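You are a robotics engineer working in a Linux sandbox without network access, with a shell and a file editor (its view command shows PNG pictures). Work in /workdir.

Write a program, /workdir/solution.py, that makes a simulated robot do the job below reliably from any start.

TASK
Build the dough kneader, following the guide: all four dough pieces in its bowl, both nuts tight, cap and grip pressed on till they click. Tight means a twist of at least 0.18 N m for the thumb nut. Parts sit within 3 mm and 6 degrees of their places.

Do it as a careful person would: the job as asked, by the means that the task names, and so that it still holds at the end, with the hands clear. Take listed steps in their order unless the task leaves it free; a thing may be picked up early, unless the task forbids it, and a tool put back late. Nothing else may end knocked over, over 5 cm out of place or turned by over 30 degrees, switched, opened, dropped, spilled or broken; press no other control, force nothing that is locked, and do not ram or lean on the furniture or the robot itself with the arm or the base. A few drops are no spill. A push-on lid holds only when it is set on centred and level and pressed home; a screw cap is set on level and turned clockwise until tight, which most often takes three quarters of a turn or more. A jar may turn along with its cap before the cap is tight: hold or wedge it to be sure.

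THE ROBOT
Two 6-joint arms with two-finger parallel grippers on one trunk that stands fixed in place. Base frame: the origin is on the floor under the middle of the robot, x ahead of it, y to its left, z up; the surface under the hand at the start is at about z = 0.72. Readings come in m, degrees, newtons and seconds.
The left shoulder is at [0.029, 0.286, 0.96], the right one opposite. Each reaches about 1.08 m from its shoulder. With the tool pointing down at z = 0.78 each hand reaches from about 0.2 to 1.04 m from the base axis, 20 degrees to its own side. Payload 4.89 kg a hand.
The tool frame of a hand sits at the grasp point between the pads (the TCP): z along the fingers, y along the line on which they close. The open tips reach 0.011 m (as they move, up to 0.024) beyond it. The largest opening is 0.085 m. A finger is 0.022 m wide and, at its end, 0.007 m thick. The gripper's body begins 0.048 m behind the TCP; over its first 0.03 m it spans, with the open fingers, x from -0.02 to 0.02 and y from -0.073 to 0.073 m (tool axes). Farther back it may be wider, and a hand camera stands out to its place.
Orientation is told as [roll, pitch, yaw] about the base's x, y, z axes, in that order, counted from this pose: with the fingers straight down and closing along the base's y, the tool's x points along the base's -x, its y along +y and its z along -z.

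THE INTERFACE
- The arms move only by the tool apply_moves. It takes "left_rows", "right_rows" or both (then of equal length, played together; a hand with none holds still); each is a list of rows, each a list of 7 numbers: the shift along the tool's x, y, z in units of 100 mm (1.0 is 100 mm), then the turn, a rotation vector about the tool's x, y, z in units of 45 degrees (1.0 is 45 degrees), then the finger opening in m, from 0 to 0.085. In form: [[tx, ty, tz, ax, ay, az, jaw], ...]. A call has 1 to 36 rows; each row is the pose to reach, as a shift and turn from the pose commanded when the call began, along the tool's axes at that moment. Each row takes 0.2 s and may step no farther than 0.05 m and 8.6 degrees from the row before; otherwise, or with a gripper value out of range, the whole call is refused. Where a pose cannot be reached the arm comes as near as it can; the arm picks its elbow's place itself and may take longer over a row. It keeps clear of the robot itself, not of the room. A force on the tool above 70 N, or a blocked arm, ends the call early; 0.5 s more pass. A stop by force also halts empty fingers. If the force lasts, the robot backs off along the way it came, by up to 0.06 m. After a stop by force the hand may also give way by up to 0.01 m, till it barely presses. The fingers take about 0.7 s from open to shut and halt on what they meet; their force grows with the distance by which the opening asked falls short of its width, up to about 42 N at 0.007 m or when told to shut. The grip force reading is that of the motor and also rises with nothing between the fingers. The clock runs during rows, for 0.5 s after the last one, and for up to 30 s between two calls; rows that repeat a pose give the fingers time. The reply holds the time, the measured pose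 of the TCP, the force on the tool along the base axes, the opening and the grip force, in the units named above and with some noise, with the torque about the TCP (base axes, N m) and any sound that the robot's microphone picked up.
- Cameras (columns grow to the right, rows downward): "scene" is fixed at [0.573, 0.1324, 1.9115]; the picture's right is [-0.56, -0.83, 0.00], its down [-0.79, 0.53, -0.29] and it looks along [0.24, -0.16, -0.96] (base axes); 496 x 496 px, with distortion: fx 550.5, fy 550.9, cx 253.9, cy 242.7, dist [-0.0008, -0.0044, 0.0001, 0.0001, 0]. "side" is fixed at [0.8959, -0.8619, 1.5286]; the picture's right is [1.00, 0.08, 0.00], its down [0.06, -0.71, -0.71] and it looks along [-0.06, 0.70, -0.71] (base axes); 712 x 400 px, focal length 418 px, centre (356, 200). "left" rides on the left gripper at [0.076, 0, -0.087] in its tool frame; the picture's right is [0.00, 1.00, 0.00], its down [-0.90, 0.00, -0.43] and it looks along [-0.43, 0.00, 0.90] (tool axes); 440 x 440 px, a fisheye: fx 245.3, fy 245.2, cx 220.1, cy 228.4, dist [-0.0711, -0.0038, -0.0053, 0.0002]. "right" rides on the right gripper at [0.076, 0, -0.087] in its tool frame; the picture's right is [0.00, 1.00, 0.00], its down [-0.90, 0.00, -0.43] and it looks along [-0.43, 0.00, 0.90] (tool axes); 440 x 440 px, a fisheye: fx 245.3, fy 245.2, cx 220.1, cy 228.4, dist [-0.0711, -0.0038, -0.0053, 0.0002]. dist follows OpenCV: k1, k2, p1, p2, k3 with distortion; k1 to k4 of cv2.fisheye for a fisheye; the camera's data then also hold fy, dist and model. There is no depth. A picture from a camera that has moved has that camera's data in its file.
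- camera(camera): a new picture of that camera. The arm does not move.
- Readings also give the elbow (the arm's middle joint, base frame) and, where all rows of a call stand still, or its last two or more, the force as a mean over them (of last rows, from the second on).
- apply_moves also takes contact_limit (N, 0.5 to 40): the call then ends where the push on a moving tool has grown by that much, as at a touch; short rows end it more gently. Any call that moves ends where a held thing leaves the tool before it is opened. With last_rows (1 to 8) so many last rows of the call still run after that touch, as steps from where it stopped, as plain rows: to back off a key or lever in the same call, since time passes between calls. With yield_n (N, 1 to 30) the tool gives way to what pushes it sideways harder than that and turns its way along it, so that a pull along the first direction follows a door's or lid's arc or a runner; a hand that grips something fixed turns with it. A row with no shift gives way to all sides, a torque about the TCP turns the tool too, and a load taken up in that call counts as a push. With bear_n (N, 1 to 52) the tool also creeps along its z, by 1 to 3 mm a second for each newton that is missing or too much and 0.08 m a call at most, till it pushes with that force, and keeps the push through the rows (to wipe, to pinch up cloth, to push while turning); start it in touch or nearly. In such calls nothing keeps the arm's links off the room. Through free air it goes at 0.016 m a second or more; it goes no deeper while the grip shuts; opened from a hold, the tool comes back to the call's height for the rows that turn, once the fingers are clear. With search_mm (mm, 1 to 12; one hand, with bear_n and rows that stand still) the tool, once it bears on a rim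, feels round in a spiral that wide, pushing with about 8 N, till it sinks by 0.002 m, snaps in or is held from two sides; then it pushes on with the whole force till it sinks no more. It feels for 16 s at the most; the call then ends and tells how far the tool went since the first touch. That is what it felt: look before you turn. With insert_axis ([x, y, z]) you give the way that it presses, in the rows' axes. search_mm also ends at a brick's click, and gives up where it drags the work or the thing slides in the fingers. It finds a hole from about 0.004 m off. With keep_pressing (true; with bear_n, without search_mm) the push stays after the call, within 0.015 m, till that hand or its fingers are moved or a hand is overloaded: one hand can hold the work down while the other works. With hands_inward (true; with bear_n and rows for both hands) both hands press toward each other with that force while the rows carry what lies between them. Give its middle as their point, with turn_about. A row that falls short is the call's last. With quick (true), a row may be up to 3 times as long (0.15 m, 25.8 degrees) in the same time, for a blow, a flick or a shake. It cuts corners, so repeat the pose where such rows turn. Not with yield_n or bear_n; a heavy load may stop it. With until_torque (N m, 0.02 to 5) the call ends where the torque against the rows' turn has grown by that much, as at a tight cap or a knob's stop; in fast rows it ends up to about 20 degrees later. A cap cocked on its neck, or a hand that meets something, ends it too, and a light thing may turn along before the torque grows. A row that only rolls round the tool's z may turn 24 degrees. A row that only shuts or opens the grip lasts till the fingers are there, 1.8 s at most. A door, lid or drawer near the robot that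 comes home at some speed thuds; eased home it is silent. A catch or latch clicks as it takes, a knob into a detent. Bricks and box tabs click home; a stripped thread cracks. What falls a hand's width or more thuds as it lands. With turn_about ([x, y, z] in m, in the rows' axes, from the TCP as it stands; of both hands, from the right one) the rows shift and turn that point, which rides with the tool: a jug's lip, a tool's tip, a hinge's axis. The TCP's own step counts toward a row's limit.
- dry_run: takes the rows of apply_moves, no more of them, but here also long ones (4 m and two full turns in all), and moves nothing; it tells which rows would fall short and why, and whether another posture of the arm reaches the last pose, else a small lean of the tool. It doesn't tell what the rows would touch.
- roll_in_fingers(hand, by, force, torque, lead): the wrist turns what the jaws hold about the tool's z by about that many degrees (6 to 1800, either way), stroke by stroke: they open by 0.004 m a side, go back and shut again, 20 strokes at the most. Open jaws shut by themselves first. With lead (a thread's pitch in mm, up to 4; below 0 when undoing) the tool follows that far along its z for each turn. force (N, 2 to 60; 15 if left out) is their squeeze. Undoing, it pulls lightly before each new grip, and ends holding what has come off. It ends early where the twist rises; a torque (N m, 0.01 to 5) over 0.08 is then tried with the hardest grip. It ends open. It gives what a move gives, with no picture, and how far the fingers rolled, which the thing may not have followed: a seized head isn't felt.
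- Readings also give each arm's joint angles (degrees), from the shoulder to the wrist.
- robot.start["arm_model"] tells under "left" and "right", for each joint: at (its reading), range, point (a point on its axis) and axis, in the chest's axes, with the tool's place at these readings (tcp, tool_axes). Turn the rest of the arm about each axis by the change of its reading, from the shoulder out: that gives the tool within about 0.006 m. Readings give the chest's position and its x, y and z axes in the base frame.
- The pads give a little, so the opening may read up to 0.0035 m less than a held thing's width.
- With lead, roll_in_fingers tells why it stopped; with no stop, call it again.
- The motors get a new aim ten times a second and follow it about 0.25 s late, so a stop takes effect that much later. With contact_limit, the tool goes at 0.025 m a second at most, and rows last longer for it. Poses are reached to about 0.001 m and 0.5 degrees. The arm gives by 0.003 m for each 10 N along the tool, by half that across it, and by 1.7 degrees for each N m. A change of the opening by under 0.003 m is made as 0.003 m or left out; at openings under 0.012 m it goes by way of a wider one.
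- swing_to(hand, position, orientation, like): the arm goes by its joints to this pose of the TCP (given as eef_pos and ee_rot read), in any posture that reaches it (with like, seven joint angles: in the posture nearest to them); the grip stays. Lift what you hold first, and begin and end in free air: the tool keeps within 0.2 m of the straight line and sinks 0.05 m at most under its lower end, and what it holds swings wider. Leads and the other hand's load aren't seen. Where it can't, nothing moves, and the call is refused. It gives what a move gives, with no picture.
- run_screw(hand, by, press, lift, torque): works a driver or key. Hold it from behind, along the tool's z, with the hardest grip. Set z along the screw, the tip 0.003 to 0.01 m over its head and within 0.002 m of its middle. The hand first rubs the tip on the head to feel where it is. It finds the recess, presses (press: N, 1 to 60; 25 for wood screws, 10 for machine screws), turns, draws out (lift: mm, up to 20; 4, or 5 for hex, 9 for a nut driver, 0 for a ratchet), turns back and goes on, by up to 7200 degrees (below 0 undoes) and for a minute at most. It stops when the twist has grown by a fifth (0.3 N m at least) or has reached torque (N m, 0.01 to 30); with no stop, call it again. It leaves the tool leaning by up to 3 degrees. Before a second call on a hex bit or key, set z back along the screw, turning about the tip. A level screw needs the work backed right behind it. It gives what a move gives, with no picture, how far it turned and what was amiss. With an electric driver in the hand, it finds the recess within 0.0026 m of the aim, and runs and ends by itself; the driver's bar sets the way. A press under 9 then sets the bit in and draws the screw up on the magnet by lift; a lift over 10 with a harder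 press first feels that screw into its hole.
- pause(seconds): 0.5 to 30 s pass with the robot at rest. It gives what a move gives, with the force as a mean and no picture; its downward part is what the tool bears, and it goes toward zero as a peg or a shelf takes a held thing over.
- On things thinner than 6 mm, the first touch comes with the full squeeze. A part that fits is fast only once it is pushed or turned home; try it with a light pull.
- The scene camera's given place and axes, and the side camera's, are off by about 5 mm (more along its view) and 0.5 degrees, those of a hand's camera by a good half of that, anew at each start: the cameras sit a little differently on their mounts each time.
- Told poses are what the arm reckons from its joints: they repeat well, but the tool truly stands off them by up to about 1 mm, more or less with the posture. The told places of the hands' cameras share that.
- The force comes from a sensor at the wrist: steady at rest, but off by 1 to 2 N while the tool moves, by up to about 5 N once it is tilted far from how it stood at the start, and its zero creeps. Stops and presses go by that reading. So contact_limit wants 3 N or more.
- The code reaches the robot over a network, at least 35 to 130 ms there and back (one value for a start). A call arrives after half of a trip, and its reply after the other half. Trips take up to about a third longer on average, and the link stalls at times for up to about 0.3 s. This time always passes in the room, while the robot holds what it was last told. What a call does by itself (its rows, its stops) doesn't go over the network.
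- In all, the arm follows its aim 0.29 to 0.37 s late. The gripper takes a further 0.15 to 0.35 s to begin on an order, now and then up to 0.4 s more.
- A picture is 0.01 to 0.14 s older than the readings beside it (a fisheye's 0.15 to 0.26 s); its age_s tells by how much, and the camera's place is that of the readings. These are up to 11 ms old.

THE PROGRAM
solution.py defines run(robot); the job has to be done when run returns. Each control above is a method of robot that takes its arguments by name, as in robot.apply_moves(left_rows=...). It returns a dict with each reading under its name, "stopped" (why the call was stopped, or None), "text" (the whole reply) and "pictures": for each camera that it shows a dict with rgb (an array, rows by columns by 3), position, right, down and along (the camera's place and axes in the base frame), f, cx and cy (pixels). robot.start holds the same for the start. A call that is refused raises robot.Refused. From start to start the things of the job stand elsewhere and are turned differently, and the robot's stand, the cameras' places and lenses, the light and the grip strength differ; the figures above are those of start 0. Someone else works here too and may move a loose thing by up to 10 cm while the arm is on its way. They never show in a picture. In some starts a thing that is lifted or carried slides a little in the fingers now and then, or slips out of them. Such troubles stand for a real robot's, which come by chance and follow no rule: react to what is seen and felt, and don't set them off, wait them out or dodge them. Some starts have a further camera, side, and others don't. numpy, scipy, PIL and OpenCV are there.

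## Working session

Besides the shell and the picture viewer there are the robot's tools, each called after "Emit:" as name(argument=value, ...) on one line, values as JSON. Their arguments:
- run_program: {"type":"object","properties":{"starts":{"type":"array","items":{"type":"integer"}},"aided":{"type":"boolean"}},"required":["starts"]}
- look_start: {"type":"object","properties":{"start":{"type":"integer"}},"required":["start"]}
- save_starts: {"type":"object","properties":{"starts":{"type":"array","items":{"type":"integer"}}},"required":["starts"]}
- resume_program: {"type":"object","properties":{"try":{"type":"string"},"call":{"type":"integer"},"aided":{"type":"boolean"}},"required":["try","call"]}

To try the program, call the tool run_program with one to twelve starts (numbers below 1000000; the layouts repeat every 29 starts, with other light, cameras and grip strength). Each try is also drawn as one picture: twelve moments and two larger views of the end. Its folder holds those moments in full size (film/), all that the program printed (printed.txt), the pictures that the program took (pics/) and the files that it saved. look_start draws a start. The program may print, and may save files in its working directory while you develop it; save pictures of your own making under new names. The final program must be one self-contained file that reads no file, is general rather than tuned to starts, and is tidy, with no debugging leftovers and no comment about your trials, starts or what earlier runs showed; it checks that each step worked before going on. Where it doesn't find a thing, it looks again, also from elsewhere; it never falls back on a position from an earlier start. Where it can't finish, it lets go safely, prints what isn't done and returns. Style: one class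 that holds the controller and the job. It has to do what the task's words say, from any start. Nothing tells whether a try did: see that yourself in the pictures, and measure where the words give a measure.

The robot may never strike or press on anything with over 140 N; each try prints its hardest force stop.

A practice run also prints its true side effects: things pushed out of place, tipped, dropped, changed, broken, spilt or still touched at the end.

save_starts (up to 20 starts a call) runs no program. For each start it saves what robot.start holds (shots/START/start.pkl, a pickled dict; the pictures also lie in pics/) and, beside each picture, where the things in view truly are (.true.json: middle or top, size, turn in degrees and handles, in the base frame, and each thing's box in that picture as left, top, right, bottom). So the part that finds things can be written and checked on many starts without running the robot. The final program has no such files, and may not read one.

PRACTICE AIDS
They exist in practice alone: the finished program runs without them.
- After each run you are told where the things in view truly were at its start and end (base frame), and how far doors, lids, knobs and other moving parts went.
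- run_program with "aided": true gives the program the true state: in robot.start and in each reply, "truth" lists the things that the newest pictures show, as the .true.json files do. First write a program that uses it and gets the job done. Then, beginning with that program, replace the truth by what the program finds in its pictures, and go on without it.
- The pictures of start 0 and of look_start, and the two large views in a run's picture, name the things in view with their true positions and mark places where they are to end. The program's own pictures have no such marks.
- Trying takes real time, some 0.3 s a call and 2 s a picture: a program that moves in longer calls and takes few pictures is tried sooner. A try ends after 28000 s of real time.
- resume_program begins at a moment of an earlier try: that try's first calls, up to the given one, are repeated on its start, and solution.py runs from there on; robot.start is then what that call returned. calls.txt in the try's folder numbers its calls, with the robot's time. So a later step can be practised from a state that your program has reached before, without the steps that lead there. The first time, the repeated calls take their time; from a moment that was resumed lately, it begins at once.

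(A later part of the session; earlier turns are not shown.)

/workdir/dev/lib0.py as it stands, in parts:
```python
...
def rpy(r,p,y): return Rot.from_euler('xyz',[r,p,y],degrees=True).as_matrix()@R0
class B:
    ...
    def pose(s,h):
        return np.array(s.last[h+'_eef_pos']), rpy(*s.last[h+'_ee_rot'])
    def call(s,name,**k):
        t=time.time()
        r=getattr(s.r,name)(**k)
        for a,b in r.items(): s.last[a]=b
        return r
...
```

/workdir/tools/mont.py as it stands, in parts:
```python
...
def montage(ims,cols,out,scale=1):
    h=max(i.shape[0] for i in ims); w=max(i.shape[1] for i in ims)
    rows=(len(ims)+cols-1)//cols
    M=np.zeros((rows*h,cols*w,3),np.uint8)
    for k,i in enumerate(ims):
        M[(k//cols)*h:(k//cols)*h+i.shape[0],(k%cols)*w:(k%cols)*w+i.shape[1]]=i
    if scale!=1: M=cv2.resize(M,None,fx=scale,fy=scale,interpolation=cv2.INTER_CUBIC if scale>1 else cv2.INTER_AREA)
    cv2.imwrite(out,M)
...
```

View /workdir/v/a.png

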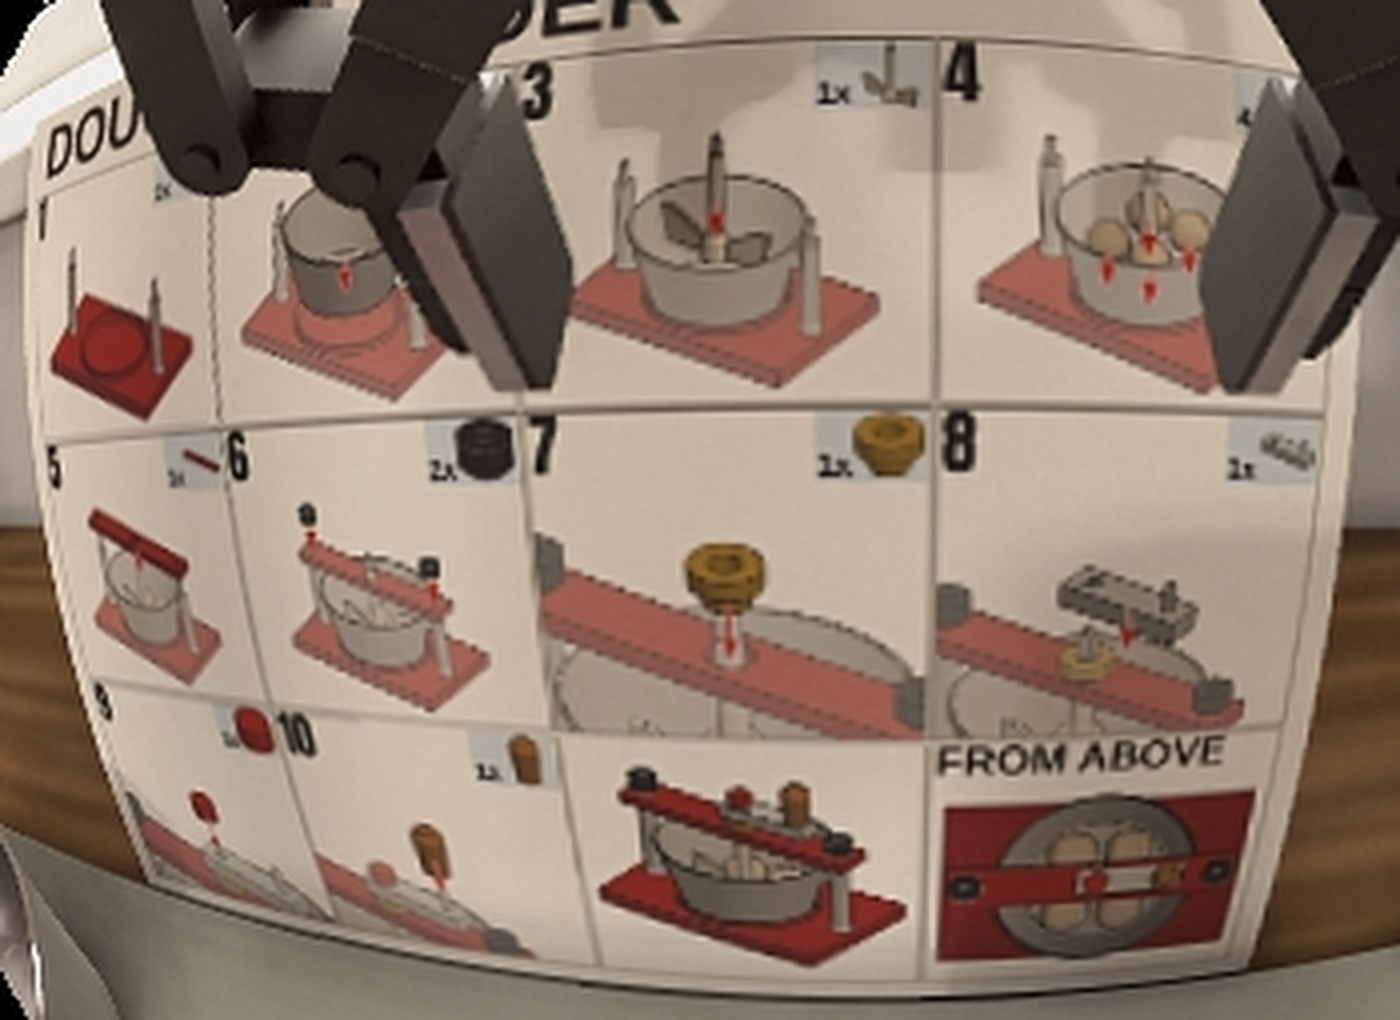

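```bash
cd /workdir; cat > tools/cam.py <<'E'
import numpy as np, cv2, json, pickle
def load(png):
    c=json.load(open(png[:-4]+'.json')); c={k:(np.array(v) if isinstance(v,list) else v) for k,v in c.items()}
    c['rgb']=cv2.imread(png)[:,:,::-1].copy(); return c
def project(c,P):
    q=(np.asarray(P,float)-c['position'])@np.stack([c['right'],c['down'],c['along']],1)
    x,y,z=q[...,0],q[...,1],q[...,2]; r=np.hypot(x,y)+1e-12
    if c.get('model')=='fisheye':
        t=np.arctan2(r,z); k=c['dist']; s=t*(1+t**2*(k[0]+t**2*(k[1]+t**2*(k[2]+t**2*k[3]))))/r
    else:
        k=c.get('dist',np.zeros(5)); r2=(r/z)**2; s=(1+k[0]*r2+k[1]*r2**2)/z
    return np.stack([c['cx']+c['f']*s*x,c['cy']+c.get('fy',c['f'])*s*y],-1)
def top(c,z,xr,yr,res):
    X,Y=np.meshgrid(np.arange(xr[1],xr[0],-res),np.arange(yr[1],yr[0],-res),indexing='ij')
    uv=project(c,np.stack([X,Y,np.full_like(X,z)],-1)).astype(np.float32)
    return cv2.remap(c['rgb'],uv[...,0],uv[...,1],cv2.INTER_LINEAR)
E
python3 - <<'E'
import sys; sys.path.insert(0,'tools')
from cam import *; from mont import montage
ims=[]
for s in [0,1,3,5,6,7,9,10,12,14,22,24]:
    c=load(f'shots/{s}/pics/000_scene.png')
    xr=(0.1,1.4) if s not in(1,10) else (-0.1,1.2); yr=(-1.1,0.8) if s not in (1,10) else (-1.4,0.5)
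    im=top(c,0.72,xr,yr,0.004)[:,:,::-1].copy()
    for x in np.arange(0,1.4,0.2):
        v=int((xr[1]-x)/0.004); cv2.line(im,(0,v),(8,v),(0,255,0)); cv2.putText(im,f'{x:.1f}',(10,v+4),0,0.35,(0,255,0))
    for y in np.arange(-1.4,0.8,0.2):
        u=int((yr[1]-y)/0.004); cv2.line(im,(u,0),(u,8),(0,255,0)); cv2.putText(im,f'{y:.1f}',(u-10,20),0,0.35,(0,255,0))
    cv2.putText(im,str(s),(440,310),0,0.6,(0,255,255))
    ims.append(im)
montage(ims,4,'v/a.png')
E
```

```text
(no output)
```

View /workdir/v/a.png

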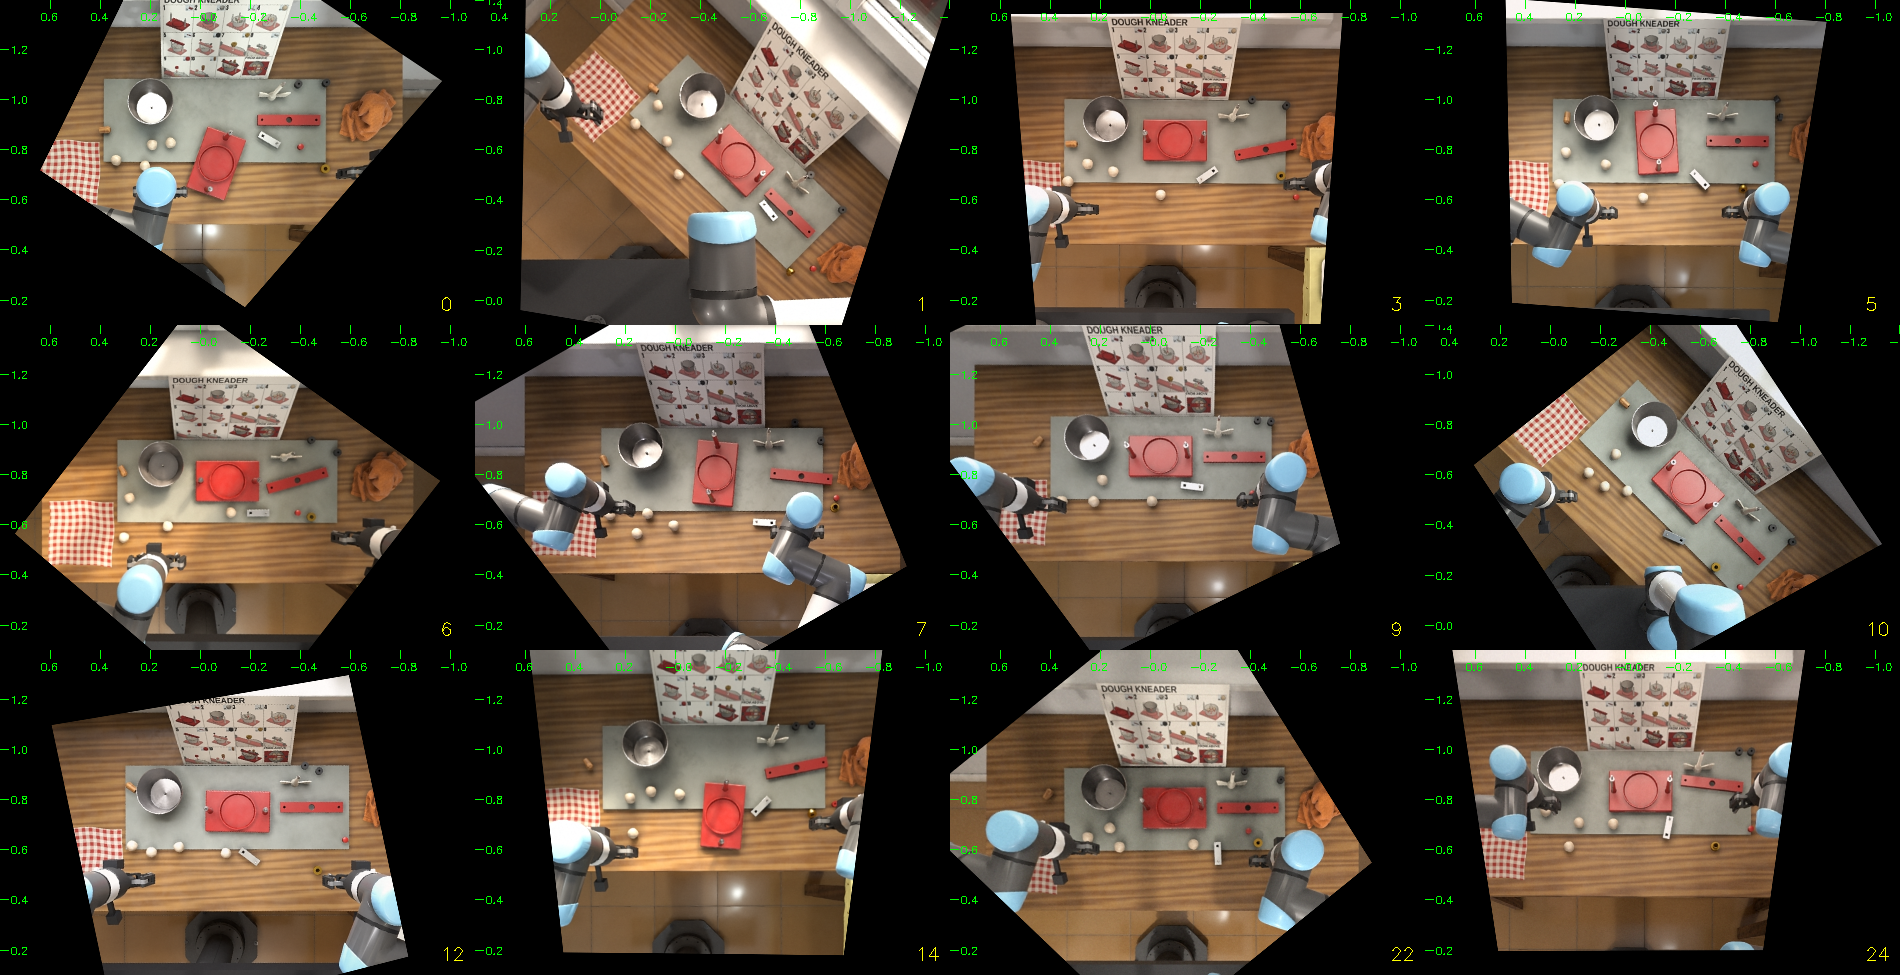

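```bash
cd /workdir; cat >> dev/lib0.py <<'E'
L1,L2,D4,D5,D6=0.425,0.392,0.134,0.1,0.242
Z=np.array([0,0,1.])
def fk(h,q):
    s=1 if h=='right' else -1; q=np.radians(q); f=s*q[0]
    u=np.array([np.cos(f),np.sin(f),0]); n=np.array([-u[1],u[0],0])
    S=np.array([0.06,-s*0.42,0.96]); E=S+L1*(np.sin(q[1])*u+np.cos(q[1])*Z); P=E+L2*(np.sin(q[1]+q[2])*u+np.cos(q[1]+q[2])*Z)
    b=q[1]+q[2]-q[3]; e=np.cos(b)*u-np.sin(b)*Z; d0=-np.cos(b)*Z-np.sin(b)*u; W=P+s*D4*n+D5*e
    d=q[4]-np.pi/2; z=np.cos(d)*d0-s*np.sin(d)*n; x=Rot.from_rotvec(s*z*q[5]).apply(-e)
    return W+D6*z,np.stack([x,np.cross(z,x),z],1)
def ik(h,p,R):
    s=1 if h=='right' else -1; z=R[:,2]; rel=p-D6*z-np.array([0.06,-s*0.42,0.96])
    f=np.arctan2(rel[1],rel[0])-s*np.arcsin(D4/np.hypot(*rel[:2]))
    u=np.array([np.cos(f),np.sin(f),0]); n=np.array([-u[1],u[0],0])
    d=np.arcsin(-s*z@n); b=np.arctan2(-z@u,-z[2]); e=np.cos(b)*u-np.sin(b)*Z; P=rel-D5*e
    r,hh=P@u,P[2]; c=(r*r+hh*hh-L1*L1-L2*L2)/(2*L1*L2)
    if abs(c)>1: return None
    q4=np.arccos(c); q2=np.arctan2(r,hh)-np.arctan2(L2*np.sin(q4),L1+L2*c)
    return np.degrees([s*f,q2,q4,q2+q4-b,d+np.pi/2,s*np.arctan2(np.cross(-e,R[:,0])@z,-e@R[:,0])])
def joints(b,h): return np.array(b.last[h+'_joint angles'])[[0,1,3,4,5,6]]
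def goj(b,h,p,R,jaw=None,hold=2):
    p=np.array(p,float)
    q1=ik(h,p,R)
    if q1 is None or abs(q1[5])>173: print('unreachable',p,q1); return False
    q0=ik(h,*b.pose(h)); 
    if jaw is not None: b.jaw[h]=jaw
    n=1
    while True:
        P=[fk(h,q0+(q1-q0)*k/n) for k in range(n+1)]
        if all(np.linalg.norm(a[0]-c[0])<0.046 and Rot.from_matrix(a[1].T@c[1]).magnitude()<np.radians(8) for a,c in zip(P,P[1:])): break
        n+=1
    P=P[1:]+[P[-1]]*hold
    while P:
        p0,R_0=b.pose(h)
        rows=[list(R_0.T@(a-p0)*10)+list(Rot.from_matrix(R_0.T@c).as_rotvec(degrees=True)/45)+[b.jaw[h]] for a,c in P[:20]]; P=P[20:]
        r=b.call('apply_moves',**{h+'_rows':rows})
        if r['stopped']: print('STOP',r['stopped']); break
    q,Rq=b.pose(h)
    print('goj',h,np.round(p,3),'err',np.round((q-p)*1000,1),np.round(Rot.from_matrix(Rq@R.T).as_rotvec(degrees=True),1),np.round(joints(b,h)-q1,1))
    return True
def tilt(yaw,t): return Rot.from_euler('z',yaw,degrees=True).as_matrix()@rpy(0,t,0)
def view(b,h,target,dist,yaw,t,off=0):
    R=tilt(yaw,t); a=np.radians(25.5-off)
    cam=np.array(target)-R@np.array([-np.sin(a),0,np.cos(a)])*dist
    if goj(b,h,cam-R@np.array([0.076,0,-0.087]),R): return b.call('camera',camera=h)
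E
cat > dev/e2.py <<'E'
def run(robot):
    b=B(robot)
    T={}
    for t in robot.start['truth']: T.setdefault(t['name'],[]).append(np.array(t['centre']))
    for h in ('left','right'):
        print(h,fk(h,joints(b,h))[0]-b.pose(h)[0], ik(h,*b.pose(h))-joints(b,h))
    # gripper portraits
    goj(b,'left',[0.62,0.25,1.02],tilt(0,0))
    for yaw in (0,90,180-30):
        goj(b,'right',[0.55,-0.12,0.98],tilt(yaw,0),jaw=0.085 if yaw!=90 else 0.02)
        view(b,'left',[0.55,-0.12,1.08],0.26,-90,-60)
    goj(b,'left',[0.5,0.4,1.05],tilt(0,0))
    h='right'
    goj(b,h,[0.6,-0.4,1.0],tilt(0,0),jaw=0.085)
    for n,yaws in (('brass bush',(0,90)),('red cap',(0,90)),('crank arm',(0,60))):
        c=T[n][0]
        for yaw in yaws:
            view(b,h,c,0.2,yaw,0)
            view(b,h,c,0.125,yaw,0)
            view(b,h,c,0.17,yaw,-25,-5)
            view(b,h,c,0.2,yaw,0)
    goj(b,h,[0.7,-0.4,1.0],tilt(0,0))
    c=T['dough paddle'][0]
    view(b,h,c+[0,0,0.03],0.17,0,-45,0)
    view(b,h,c+[0,0,0.06],0.17,0,-10,0)
    view(b,h,c+[0,0,0.05],0.18,30,-35,0)
    goj(b,h,[0.8,-0.45,1.0],tilt(0,0))
    for c in T['thumb nut']:
        view(b,h,c,0.2,0,-20,0)
        view(b,h,c,0.15,0,-25,-5)
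        view(b,h,c,0.2,0,-20,0)
    goj(b,h,[0.8,-0.45,1.0],tilt(0,0))
    c=T['kneader base'][0]
    view(b,h,c+[0,0,0.0],0.3,0,-45,0)
    view(b,h,c+[0,-0.1,0.03],0.18,0,-45,0)
    goj(b,h,[0.6,-0.4,1.05],tilt(0,0))
    h='left'
    goj(b,h,[0.6,0.25,1.0],tilt(0,0))
    c=T['kneader bowl'][0]
    view(b,h,c,0.25,0,-40,0)
    view(b,h,c,0.26,0,-10,0)
    goj(b,h,[0.6,0.25,1.0],tilt(0,0))
E
cat dev/lib0.py dev/e2.py > solution.py
```

```text
(no output)
```

Emit:
run_program(starts=[24,5], aided=true)

```text
start 24: the program ran to its end; ended at 121 s after 93 calls; force stops 0; side effects: none; picture: runs/005_start24/film.png
truly, at the start (base frame, m): kneader base middle [0.822, -0.05, 0.798], turned -90.0 degrees; kneader bowl middle [0.876, 0.256, 0.769], turned 175.0 degrees; dough paddle middle [0.917, -0.275, 0.797], turned -90.0 degrees; dough piece middle [0.743, 0.326, 0.745], turned 8.0 degrees; dough piece middle [0.605, 0.233, 0.736], turned -48.0 degrees; dough piece middle [0.697, 0.193, 0.745], turned -38.0 degrees; dough piece middle [0.693, 0.057, 0.745], turned -60.0 degrees; cross bar middle [0.855, -0.332, 0.735], turned 83.0 degrees; brass bush middle [0.611, -0.349, 0.73], turned 159.0 degrees; crank arm middle [0.68, -0.16, 0.747], turned -10.0 degrees; thumb nut middle [0.98, -0.485, 0.738], turned 94.0 degrees; thumb nut middle [0.981, -0.437, 0.738], turned -65.0 degrees; red cap middle [0.678, -0.487, 0.736], turned 19.0 degrees; wooden grip middle [0.654, 0.434, 0.733], turned 139.0 degrees
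truly, at the end (base frame, m): kneader base middle [0.822, -0.05, 0.798], turned -90.0 degrees; kneader bowl middle [0.876, 0.256, 0.769], turned 175.0 degrees; dough paddle middle [0.917, -0.275, 0.797], turned -90.0 degrees; dough piece middle [0.743, 0.326, 0.745], turned 8.0 degrees; dough piece middle [0.605, 0.233, 0.736], turned -48.0 degrees; dough piece middle [0.697, 0.193, 0.745], turned -38.0 degrees; dough piece middle [0.693, 0.057, 0.745], turned -60.0 degrees; cross bar middle [0.855, -0.332, 0.735], turned 83.0 degrees; brass bush middle [0.611, -0.349, 0.73], turned 159.0 degrees; crank arm middle [0.68, -0.16, 0.747], turned -10.0 degrees; thumb nut middle [0.98, -0.485, 0.738], turned 94.0 degrees; thumb nut middle [0.921, -0.37, 0.738], turned -61.0 degrees; red cap middle [0.678, -0.487, 0.736], turned 19.0 degrees; wooden grip middle [0.654, 0.434, 0.733], turned 139.0 degrees; napkin middle [0.612, 0.538, 0.72], its own corners [[0.478, 0.675, 0.721], [0.474, 0.415, 0.721], [0.737, 0.407, 0.721], [0.741, 0.667, 0.722]], 100% lying open
 -0.16   0.797] err [ 0.8 -0.1  0.1] [ 0.1 -0.1  0.2] [-0.   0.1  0.   0.2 -0.1 -0.3]
goj right [ 0.67  -0.16   0.841] err [0.2 0.1 0.1] [-0.3  0.3 -0.1] [ 0.1  0.1 -0.4 -0.7  0.2  0.3]
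goj right [ 0.675 -0.169  0.841] err [0.6 0.4 0.1] [0.3 0.1 0.3] [-0.1 -0.  -0.1 -0.2 -0.3 -0.4]
goj right [ 0.691 -0.141  0.773] err [-0.5 -0.5  0.2] [ 0.2 -0.1 -0.2] [-0.1 -0.1  0.3  0.3 -0.1  0. ]
goj right [ 0.663 -0.19   0.797] err [ 0.2  0.4 -0.1] [-0.2  0.2  0. ] [ 0.1 -0.  -0.2 -0.4  0.3  0.1]
goj right [ 0.675 -0.169  0.841] err [-0.3  0.1 -0.3] [-0.  -0.2 -0.1] [ 0.  -0.1  0.2  0.3  0.1  0.2]
goj right [ 0.7 -0.4  1. ] err [ 0.  -0.9  0.6] [ 0.1 -0.1  0.1] [-0.1 -0.1  0.1  0.  -0.1 -0.3]
goj right [ 0.872 -0.275  0.876] err [ 0.2  0.6 -0.6] [-0.2  0.1  0.1] [ 0.1  0.1 -0.2 -0.2  0.2 -0.2]
goj right [ 0.908 -0.275  0.923] err [ 0.1 -0.3 -0.5] [-0.1 -0.1  0.1] [ 0.   0.   0.2  0.3  0.1 -0.1]
goj right [ 0.878 -0.297  0.908] err [-0.3  0.1  0.3] [0.1 0.2 0. ] [-0.  -0.  -0.  -0.3 -0.1 -0. ]
goj right [ 0.8  -0.45  1.  ] err [-1.2 -0.2 -0.4] [ 0.2 -0.1 -0.2] [-0.2 -0.2  0.5  0.3 -0.3  0.1]
goj right [ 0.939 -0.485  0.822] err [ 0.4 -0.5 -0.1] [-0.2  0.1 -0.1] [ 0.   0.1 -0.2 -0.1  0.2 -0. ]
goj right [ 0.962 -0.485  0.776] err [-0.2  0.8 -0.1] [ 0.3 -0.1  0. ] [-0.   0.   0.2  0.2 -0.2  0.1]
goj right [ 0.939 -0.485  0.822] err [ 0.4 -0.4  0.2] [-0.3  0.1 -0. ] [ 0.   0.1 -0.2 -0.1  0.3 -0. ]
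goj right [ 0.94  -0.437  0.822] err [ 0.2  0.3 -0.1] [0.3 0.1 0. ] [-0.1  0.  -0.1 -0.2 -0.2  0.1]
goj right [ 0.963 -0.437  0.776] err [-0.  -0.2 -0.1] [-0.3 -0.2 -0. ] [ 0.   0.   0.1  0.4  0.2 -0. ]
goj right [ 0.94  -0.437  0.822] err [ 0.2 -0.5  0.4] [ 0.4 -0.1 -0.1] [-0.1 -0.1  0.1  0.  -0.4  0.1]
goj right [ 0.8  -0.45  1.  ] err [0.2 1.2 0.4] [-0.3 -0.1  0.1] [ 0.2 -0.   0.1  0.1  0.3  0.1]
goj right [ 0.654 -0.05   0.89 ] err [-0.7 -0.1  1. ] [ 0.2  0.1 -0.1] [-0.1 -0.2  0.  -0.1 -0.1  0.2]
goj right [ 0.768 -0.15   0.88 ] err [ 0.2 -0.3  0.2] [ 0.1  0.1 -0.2] [-0.  -0.1 -0.  -0.3 -0.1  0.1]
goj right [ 0.6  -0.4   1.05] err [0.7 0.7 0.9] [-0.1 -0.   0.2] [ 0.1  0.1 -0.3 -0.2  0.1 -0.1]
goj left [0.6  0.25 1.  ] err [ 0.1  0.5 -0.4] [-0.  -0.1 -0.1] [-0.1 -0.   0.2  0.3  0.  -0.1]
goj left [0.763 0.256 0.855] err [-0.1  1.1 -0.3] [-0.   0.1  0.5] [-0.   0.  -0.1 -0.2  0.3  0.4]
goj left [0.815 0.256 0.908] err [-0.2 -0.5 -0.2] [ 0.1  0.2 -0.1] [-0.   0.1 -0.2 -0.3  0.1 -0.1]
goj left [0.6  0.25 1.  ] err [-0.1  0.7 -0.2] [-0.2 -0.3 -0.1] [-0.2 -0.2  0.4  0.6 -0.2 -0.3]

start 5: the program ran to its end; ended at 123 s after 93 calls; force stops 0; side effects: none; picture: runs/005_start5/film.png
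truly, at the start (base frame, m): kneader base middle [0.815, -0.122, 0.798], turned -176.0 degrees; kneader bowl middle [0.882, 0.105, 0.769], turned -90.0 degrees; dough paddle middle [0.917, -0.375, 0.797], turned -90.0 degrees; dough piece middle [0.771, 0.234, 0.745], turned -63.0 degrees; dough piece middle [0.646, 0.26, 0.74], turned -67.0 degrees; dough piece middle [0.724, 0.078, 0.745], turned -101.0 degrees; dough piece middle [0.597, -0.07, 0.736], turned 37.0 degrees; cross bar middle [0.822, -0.44, 0.735], turned -90.0 degrees; brass bush middle [0.637, -0.464, 0.734], turned 25.0 degrees; crank arm middle [0.669, -0.293, 0.747], turned 44.0 degrees; thumb nut middle [0.989, -0.595, 0.733], turned 50.0 degrees; thumb nut middle [0.918, -0.606, 0.733], turned 173.0 degrees; red cap middle [0.733, -0.512, 0.736], turned -110.0 degrees; wooden grip middle [0.906, 0.23, 0.741], turned -8.0 degrees
truly, at the end (base frame, m): kneader base middle [0.815, -0.122, 0.798], turned -176.0 degrees; kneader bowl middle [0.882, 0.105, 0.769], turned -90.0 degrees; dough paddle middle [0.917, -0.375, 0.797], turned -90.0 degrees; dough piece middle [0.771, 0.234, 0.745], turned -63.0 degrees; dough piece middle [0.646, 0.26, 0.74], turned -67.0 degrees; dough piece middle [0.724, 0.078, 0.745], turned -101.0 degrees; dough piece middle [0.597, -0.07, 0.736], turned 37.0 degrees; cross bar middle [0.822, -0.44, 0.735], turned -90.0 degrees; brass bush middle [0.637, -0.464, 0.734], turned 25.0 degrees; crank arm middle [0.669, -0.293, 0.747], turned 44.0 degrees; thumb nut middle [0.989, -0.595, 0.733], turned 50.0 degrees; thumb nut middle [0.918, -0.606, 0.733], turned 173.0 degrees; red cap middle [0.733, -0.512, 0.736], turned -110.0 degrees; wooden grip middle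 [0.906, 0.23, 0.741], turned -8.0 degrees; napkin middle [0.612, 0.438, 0.72], its own corners [[0.478, 0.575, 0.721], [0.474, 0.315, 0.721], [0.737, 0.307, 0.721], [0.741, 0.567, 0.722]], 100% lying open
t [ 0.635 -0.293  0.797] err [-0.  -0.7  0.1] [-0.2 -0.2  0. ] [ 0.1  0.   0.   0.3  0.2 -0.1]
goj right [ 0.659 -0.293  0.841] err [0.1 0.3 0.1] [0.1 0.  0. ] [-0.  -0.  -0.1  0.  -0.1 -0. ]
goj right [ 0.664 -0.302  0.841] err [-0.1 -0.1 -0.4] [0.2 0.3 0. ] [-0.1  0.  -0.2 -0.4 -0.2 -0.1]
goj right [ 0.68  -0.274  0.773] err [ 0.2 -0.4  0.2] [-0.1 -0.1  0. ] [-0.  -0.1  0.1  0.1  0.1 -0. ]
goj right [ 0.652 -0.323  0.797] err [0.5 0.1 0.2] [-0.2 -0.4  0.4] [ 0.  -0.1  0.   0.3  0.1 -0.5]
goj right [ 0.664 -0.302  0.841] err [ 0.5  0.4 -0.2] [-0.   0.4 -0. ] [-0.   0.2 -0.4 -0.6  0.   0.1]
goj right [ 0.7 -0.4  1. ] err [-0.8 -0.7 -0.2] [ 0.3  0.1 -0.2] [-0.2 -0.1  0.1 -0.1 -0.3 -0. ]
goj right [ 0.872 -0.375  0.876] err [ 0.4 -0.5  0. ] [-0.1 -0.2  0.1] [-0.1  0.1 -0.   0.2 -0.1 -0.2]
goj right [ 0.908 -0.375  0.923] err [ 0.4 -0.3 -0. ] [-0.3  0.2 -0.3] [ 0.1  0.1 -0.4 -0.4  0.4  0.3]
goj right [ 0.878 -0.397  0.908] err [-0.3  0.1  0.5] [ 0.2 -0.2 -0. ] [-0.  -0.1  0.2  0.3 -0.2  0.1]
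goj right [ 0.8  -0.45  1.  ] err [-0.1  0.1 -0.2] [0.1 0.  0.3] [-0.1 -0.   0.1  0.  -0.1 -0.4]
goj right [ 0.948 -0.595  0.817] err [-0.3 -0.7  0.2] [-0.1  0.2 -0. ] [ 0.   0.  -0.2 -0.3  0.1 -0.1]
goj right [ 0.971 -0.595  0.771] err [ 0.4 -0.2 -0.5] [ 0.2 -0.3 -0. ] [-0.1  0.1  0.1  0.3 -0.3  0.1]
goj right [ 0.948 -0.595  0.817] err [-0.1  0.6  0.8] [-0.1 -0.1 -0. ] [ 0.  -0.1  0.2  0.1  0.   0. ]
goj right [ 0.877 -0.606  0.817] err [-0.2  0.   0.4] [-0.1  0.3 -0.1] [ 0.   0.  -0.2 -0.4  0.2  0.1]
goj right [ 0.9   -0.606  0.771] err [ 0.8  0.  -0.1] [ 0.   0.1 -0.1] [-0.   0.1 -0.3 -0.3  0.1  0.1]
goj right [ 0.877 -0.606  0.817] err [-0.6  0.   0.3] [-0.1 -0.2  0.1] [ 0.  -0.1  0.4  0.5 -0.1 -0.1]
goj right [ 0.8  -0.45  1.  ] err [-0.2 -0.6  0.1] [-0.1  0.2  0.2] [-0.1  0.1 -0.1 -0.3  0.1 -0.2]
goj right [ 0.647 -0.122  0.89 ] err [ 0.8 -0.1  0.5] [ 0.1 -0.1 -0.1] [-0.   0.1 -0.1 -0.   0.   0.2]
goj right [ 0.761 -0.222  0.88 ] err [0.1 0.2 0.1] [ 0.1 -0.  -0.1] [0.  0.  0.  0.  0.  0.2]
goj right [ 0.6  -0.4   1.05] err [-0.1 -0.1 -0.6] [ 0.  -0.2  0.3] [-0.1 -0.1  0.3  0.4 -0.1 -0.4]
goj left [0.6  0.25 1.  ] err [-0.1  0.  -0.7] [0.1 0.1 0.1] [ 0.   0.1 -0.  -0.   0.1  0.1]
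goj left [0.769 0.105 0.855] err [-0.6 -0.7  0.4] [-0.   0.1  0.1] [ 0.1 -0.1 -0.  -0.2  0.1  0.1]
goj left [0.821 0.105 0.908] err [0.1 1.  0.2] [-0.2  0.  -0.1] [-0.1 -0.1  0.1  0.1 -0.2 -0.2]
goj left [0.6  0.25 1.  ] err [-0.1 -1.2 -0.3] [-0.1 -0.1  0.2] [ 0.1 -0.   0.1  0.3 -0.1  0.3]
```

```bash
cd /workdir; head -3 runs/005_start24/printed.txt; ls runs/005_start24/pics/*.png | xargs -n1 basename | tr '\n' ' '; python3 - <<'E'
import sys,glob; sys.path.insert(0,'tools')
from cam import *; from mont import montage
f=sorted(glob.glob('runs/005_start24/pics/*.png'))[4:]
montage([cv2.imread(x) for x in f[:3]],3,'v/a.png',1.4)
ims=[]
for s in (24,5):
    f=sorted(glob.glob(f'runs/005_start{s}/pics/*.png'))[7:]
    for k in (1,2,5,6,9,10,17,18,22,24,25,26,28,31):
        i=cv2.imread(f[k])[150:290,150:290].copy(); i=cv2.resize(i,None,fx=2,fy=2,interpolation=cv2.INTER_CUBIC); cv2.putText(i,f[k][-13:-10],(2,12),0,0.4,(0,255,0)); ims.append(i)
montage(ims,7,'v/b.png')
E
```

```text
left [ 0.00021262  0.00028374 -0.00016759] [ 0.0302665  -0.02011681 -0.00109127 -0.02120807  0.          0.0302665 ]
right [5.38977835e-04 6.50908450e-06 7.26820655e-05] [-0.01098417 -0.02885867  0.02237299 -0.08944582 -0.00146248 -0.01099882]
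goj left [0.62 0.25 1.02] err [0.2 0.2 0.5] [0. 0. 0.] [-0.1 -0.  -0.1 -0.1  0.  -0.1]
000_left.png 000_right.png 000_scene.png 000_side.png 005_left.png 008_left.png 012_left.png 019_right.png 021_right.png 024_right.png 026_right.png 029_right.png 031_right.png 033_right.png 036_right.png 038_right.png 041_right.png 043_right.png 045_right.png 048_right.png 050_right.png 052_right.png 055_right.png 057_right.png 060_right.png 062_right.png 064_right.png 067_right.png 069_right.png 071_right.png 074_right.png 078_right.png 080_right.png 082_right.png 086_right.png 088_right.png 091_right.png 093_right.png 095_right.png 097_right.png 101_right.png 103_right.png 108_left.png 111_left.png 
```

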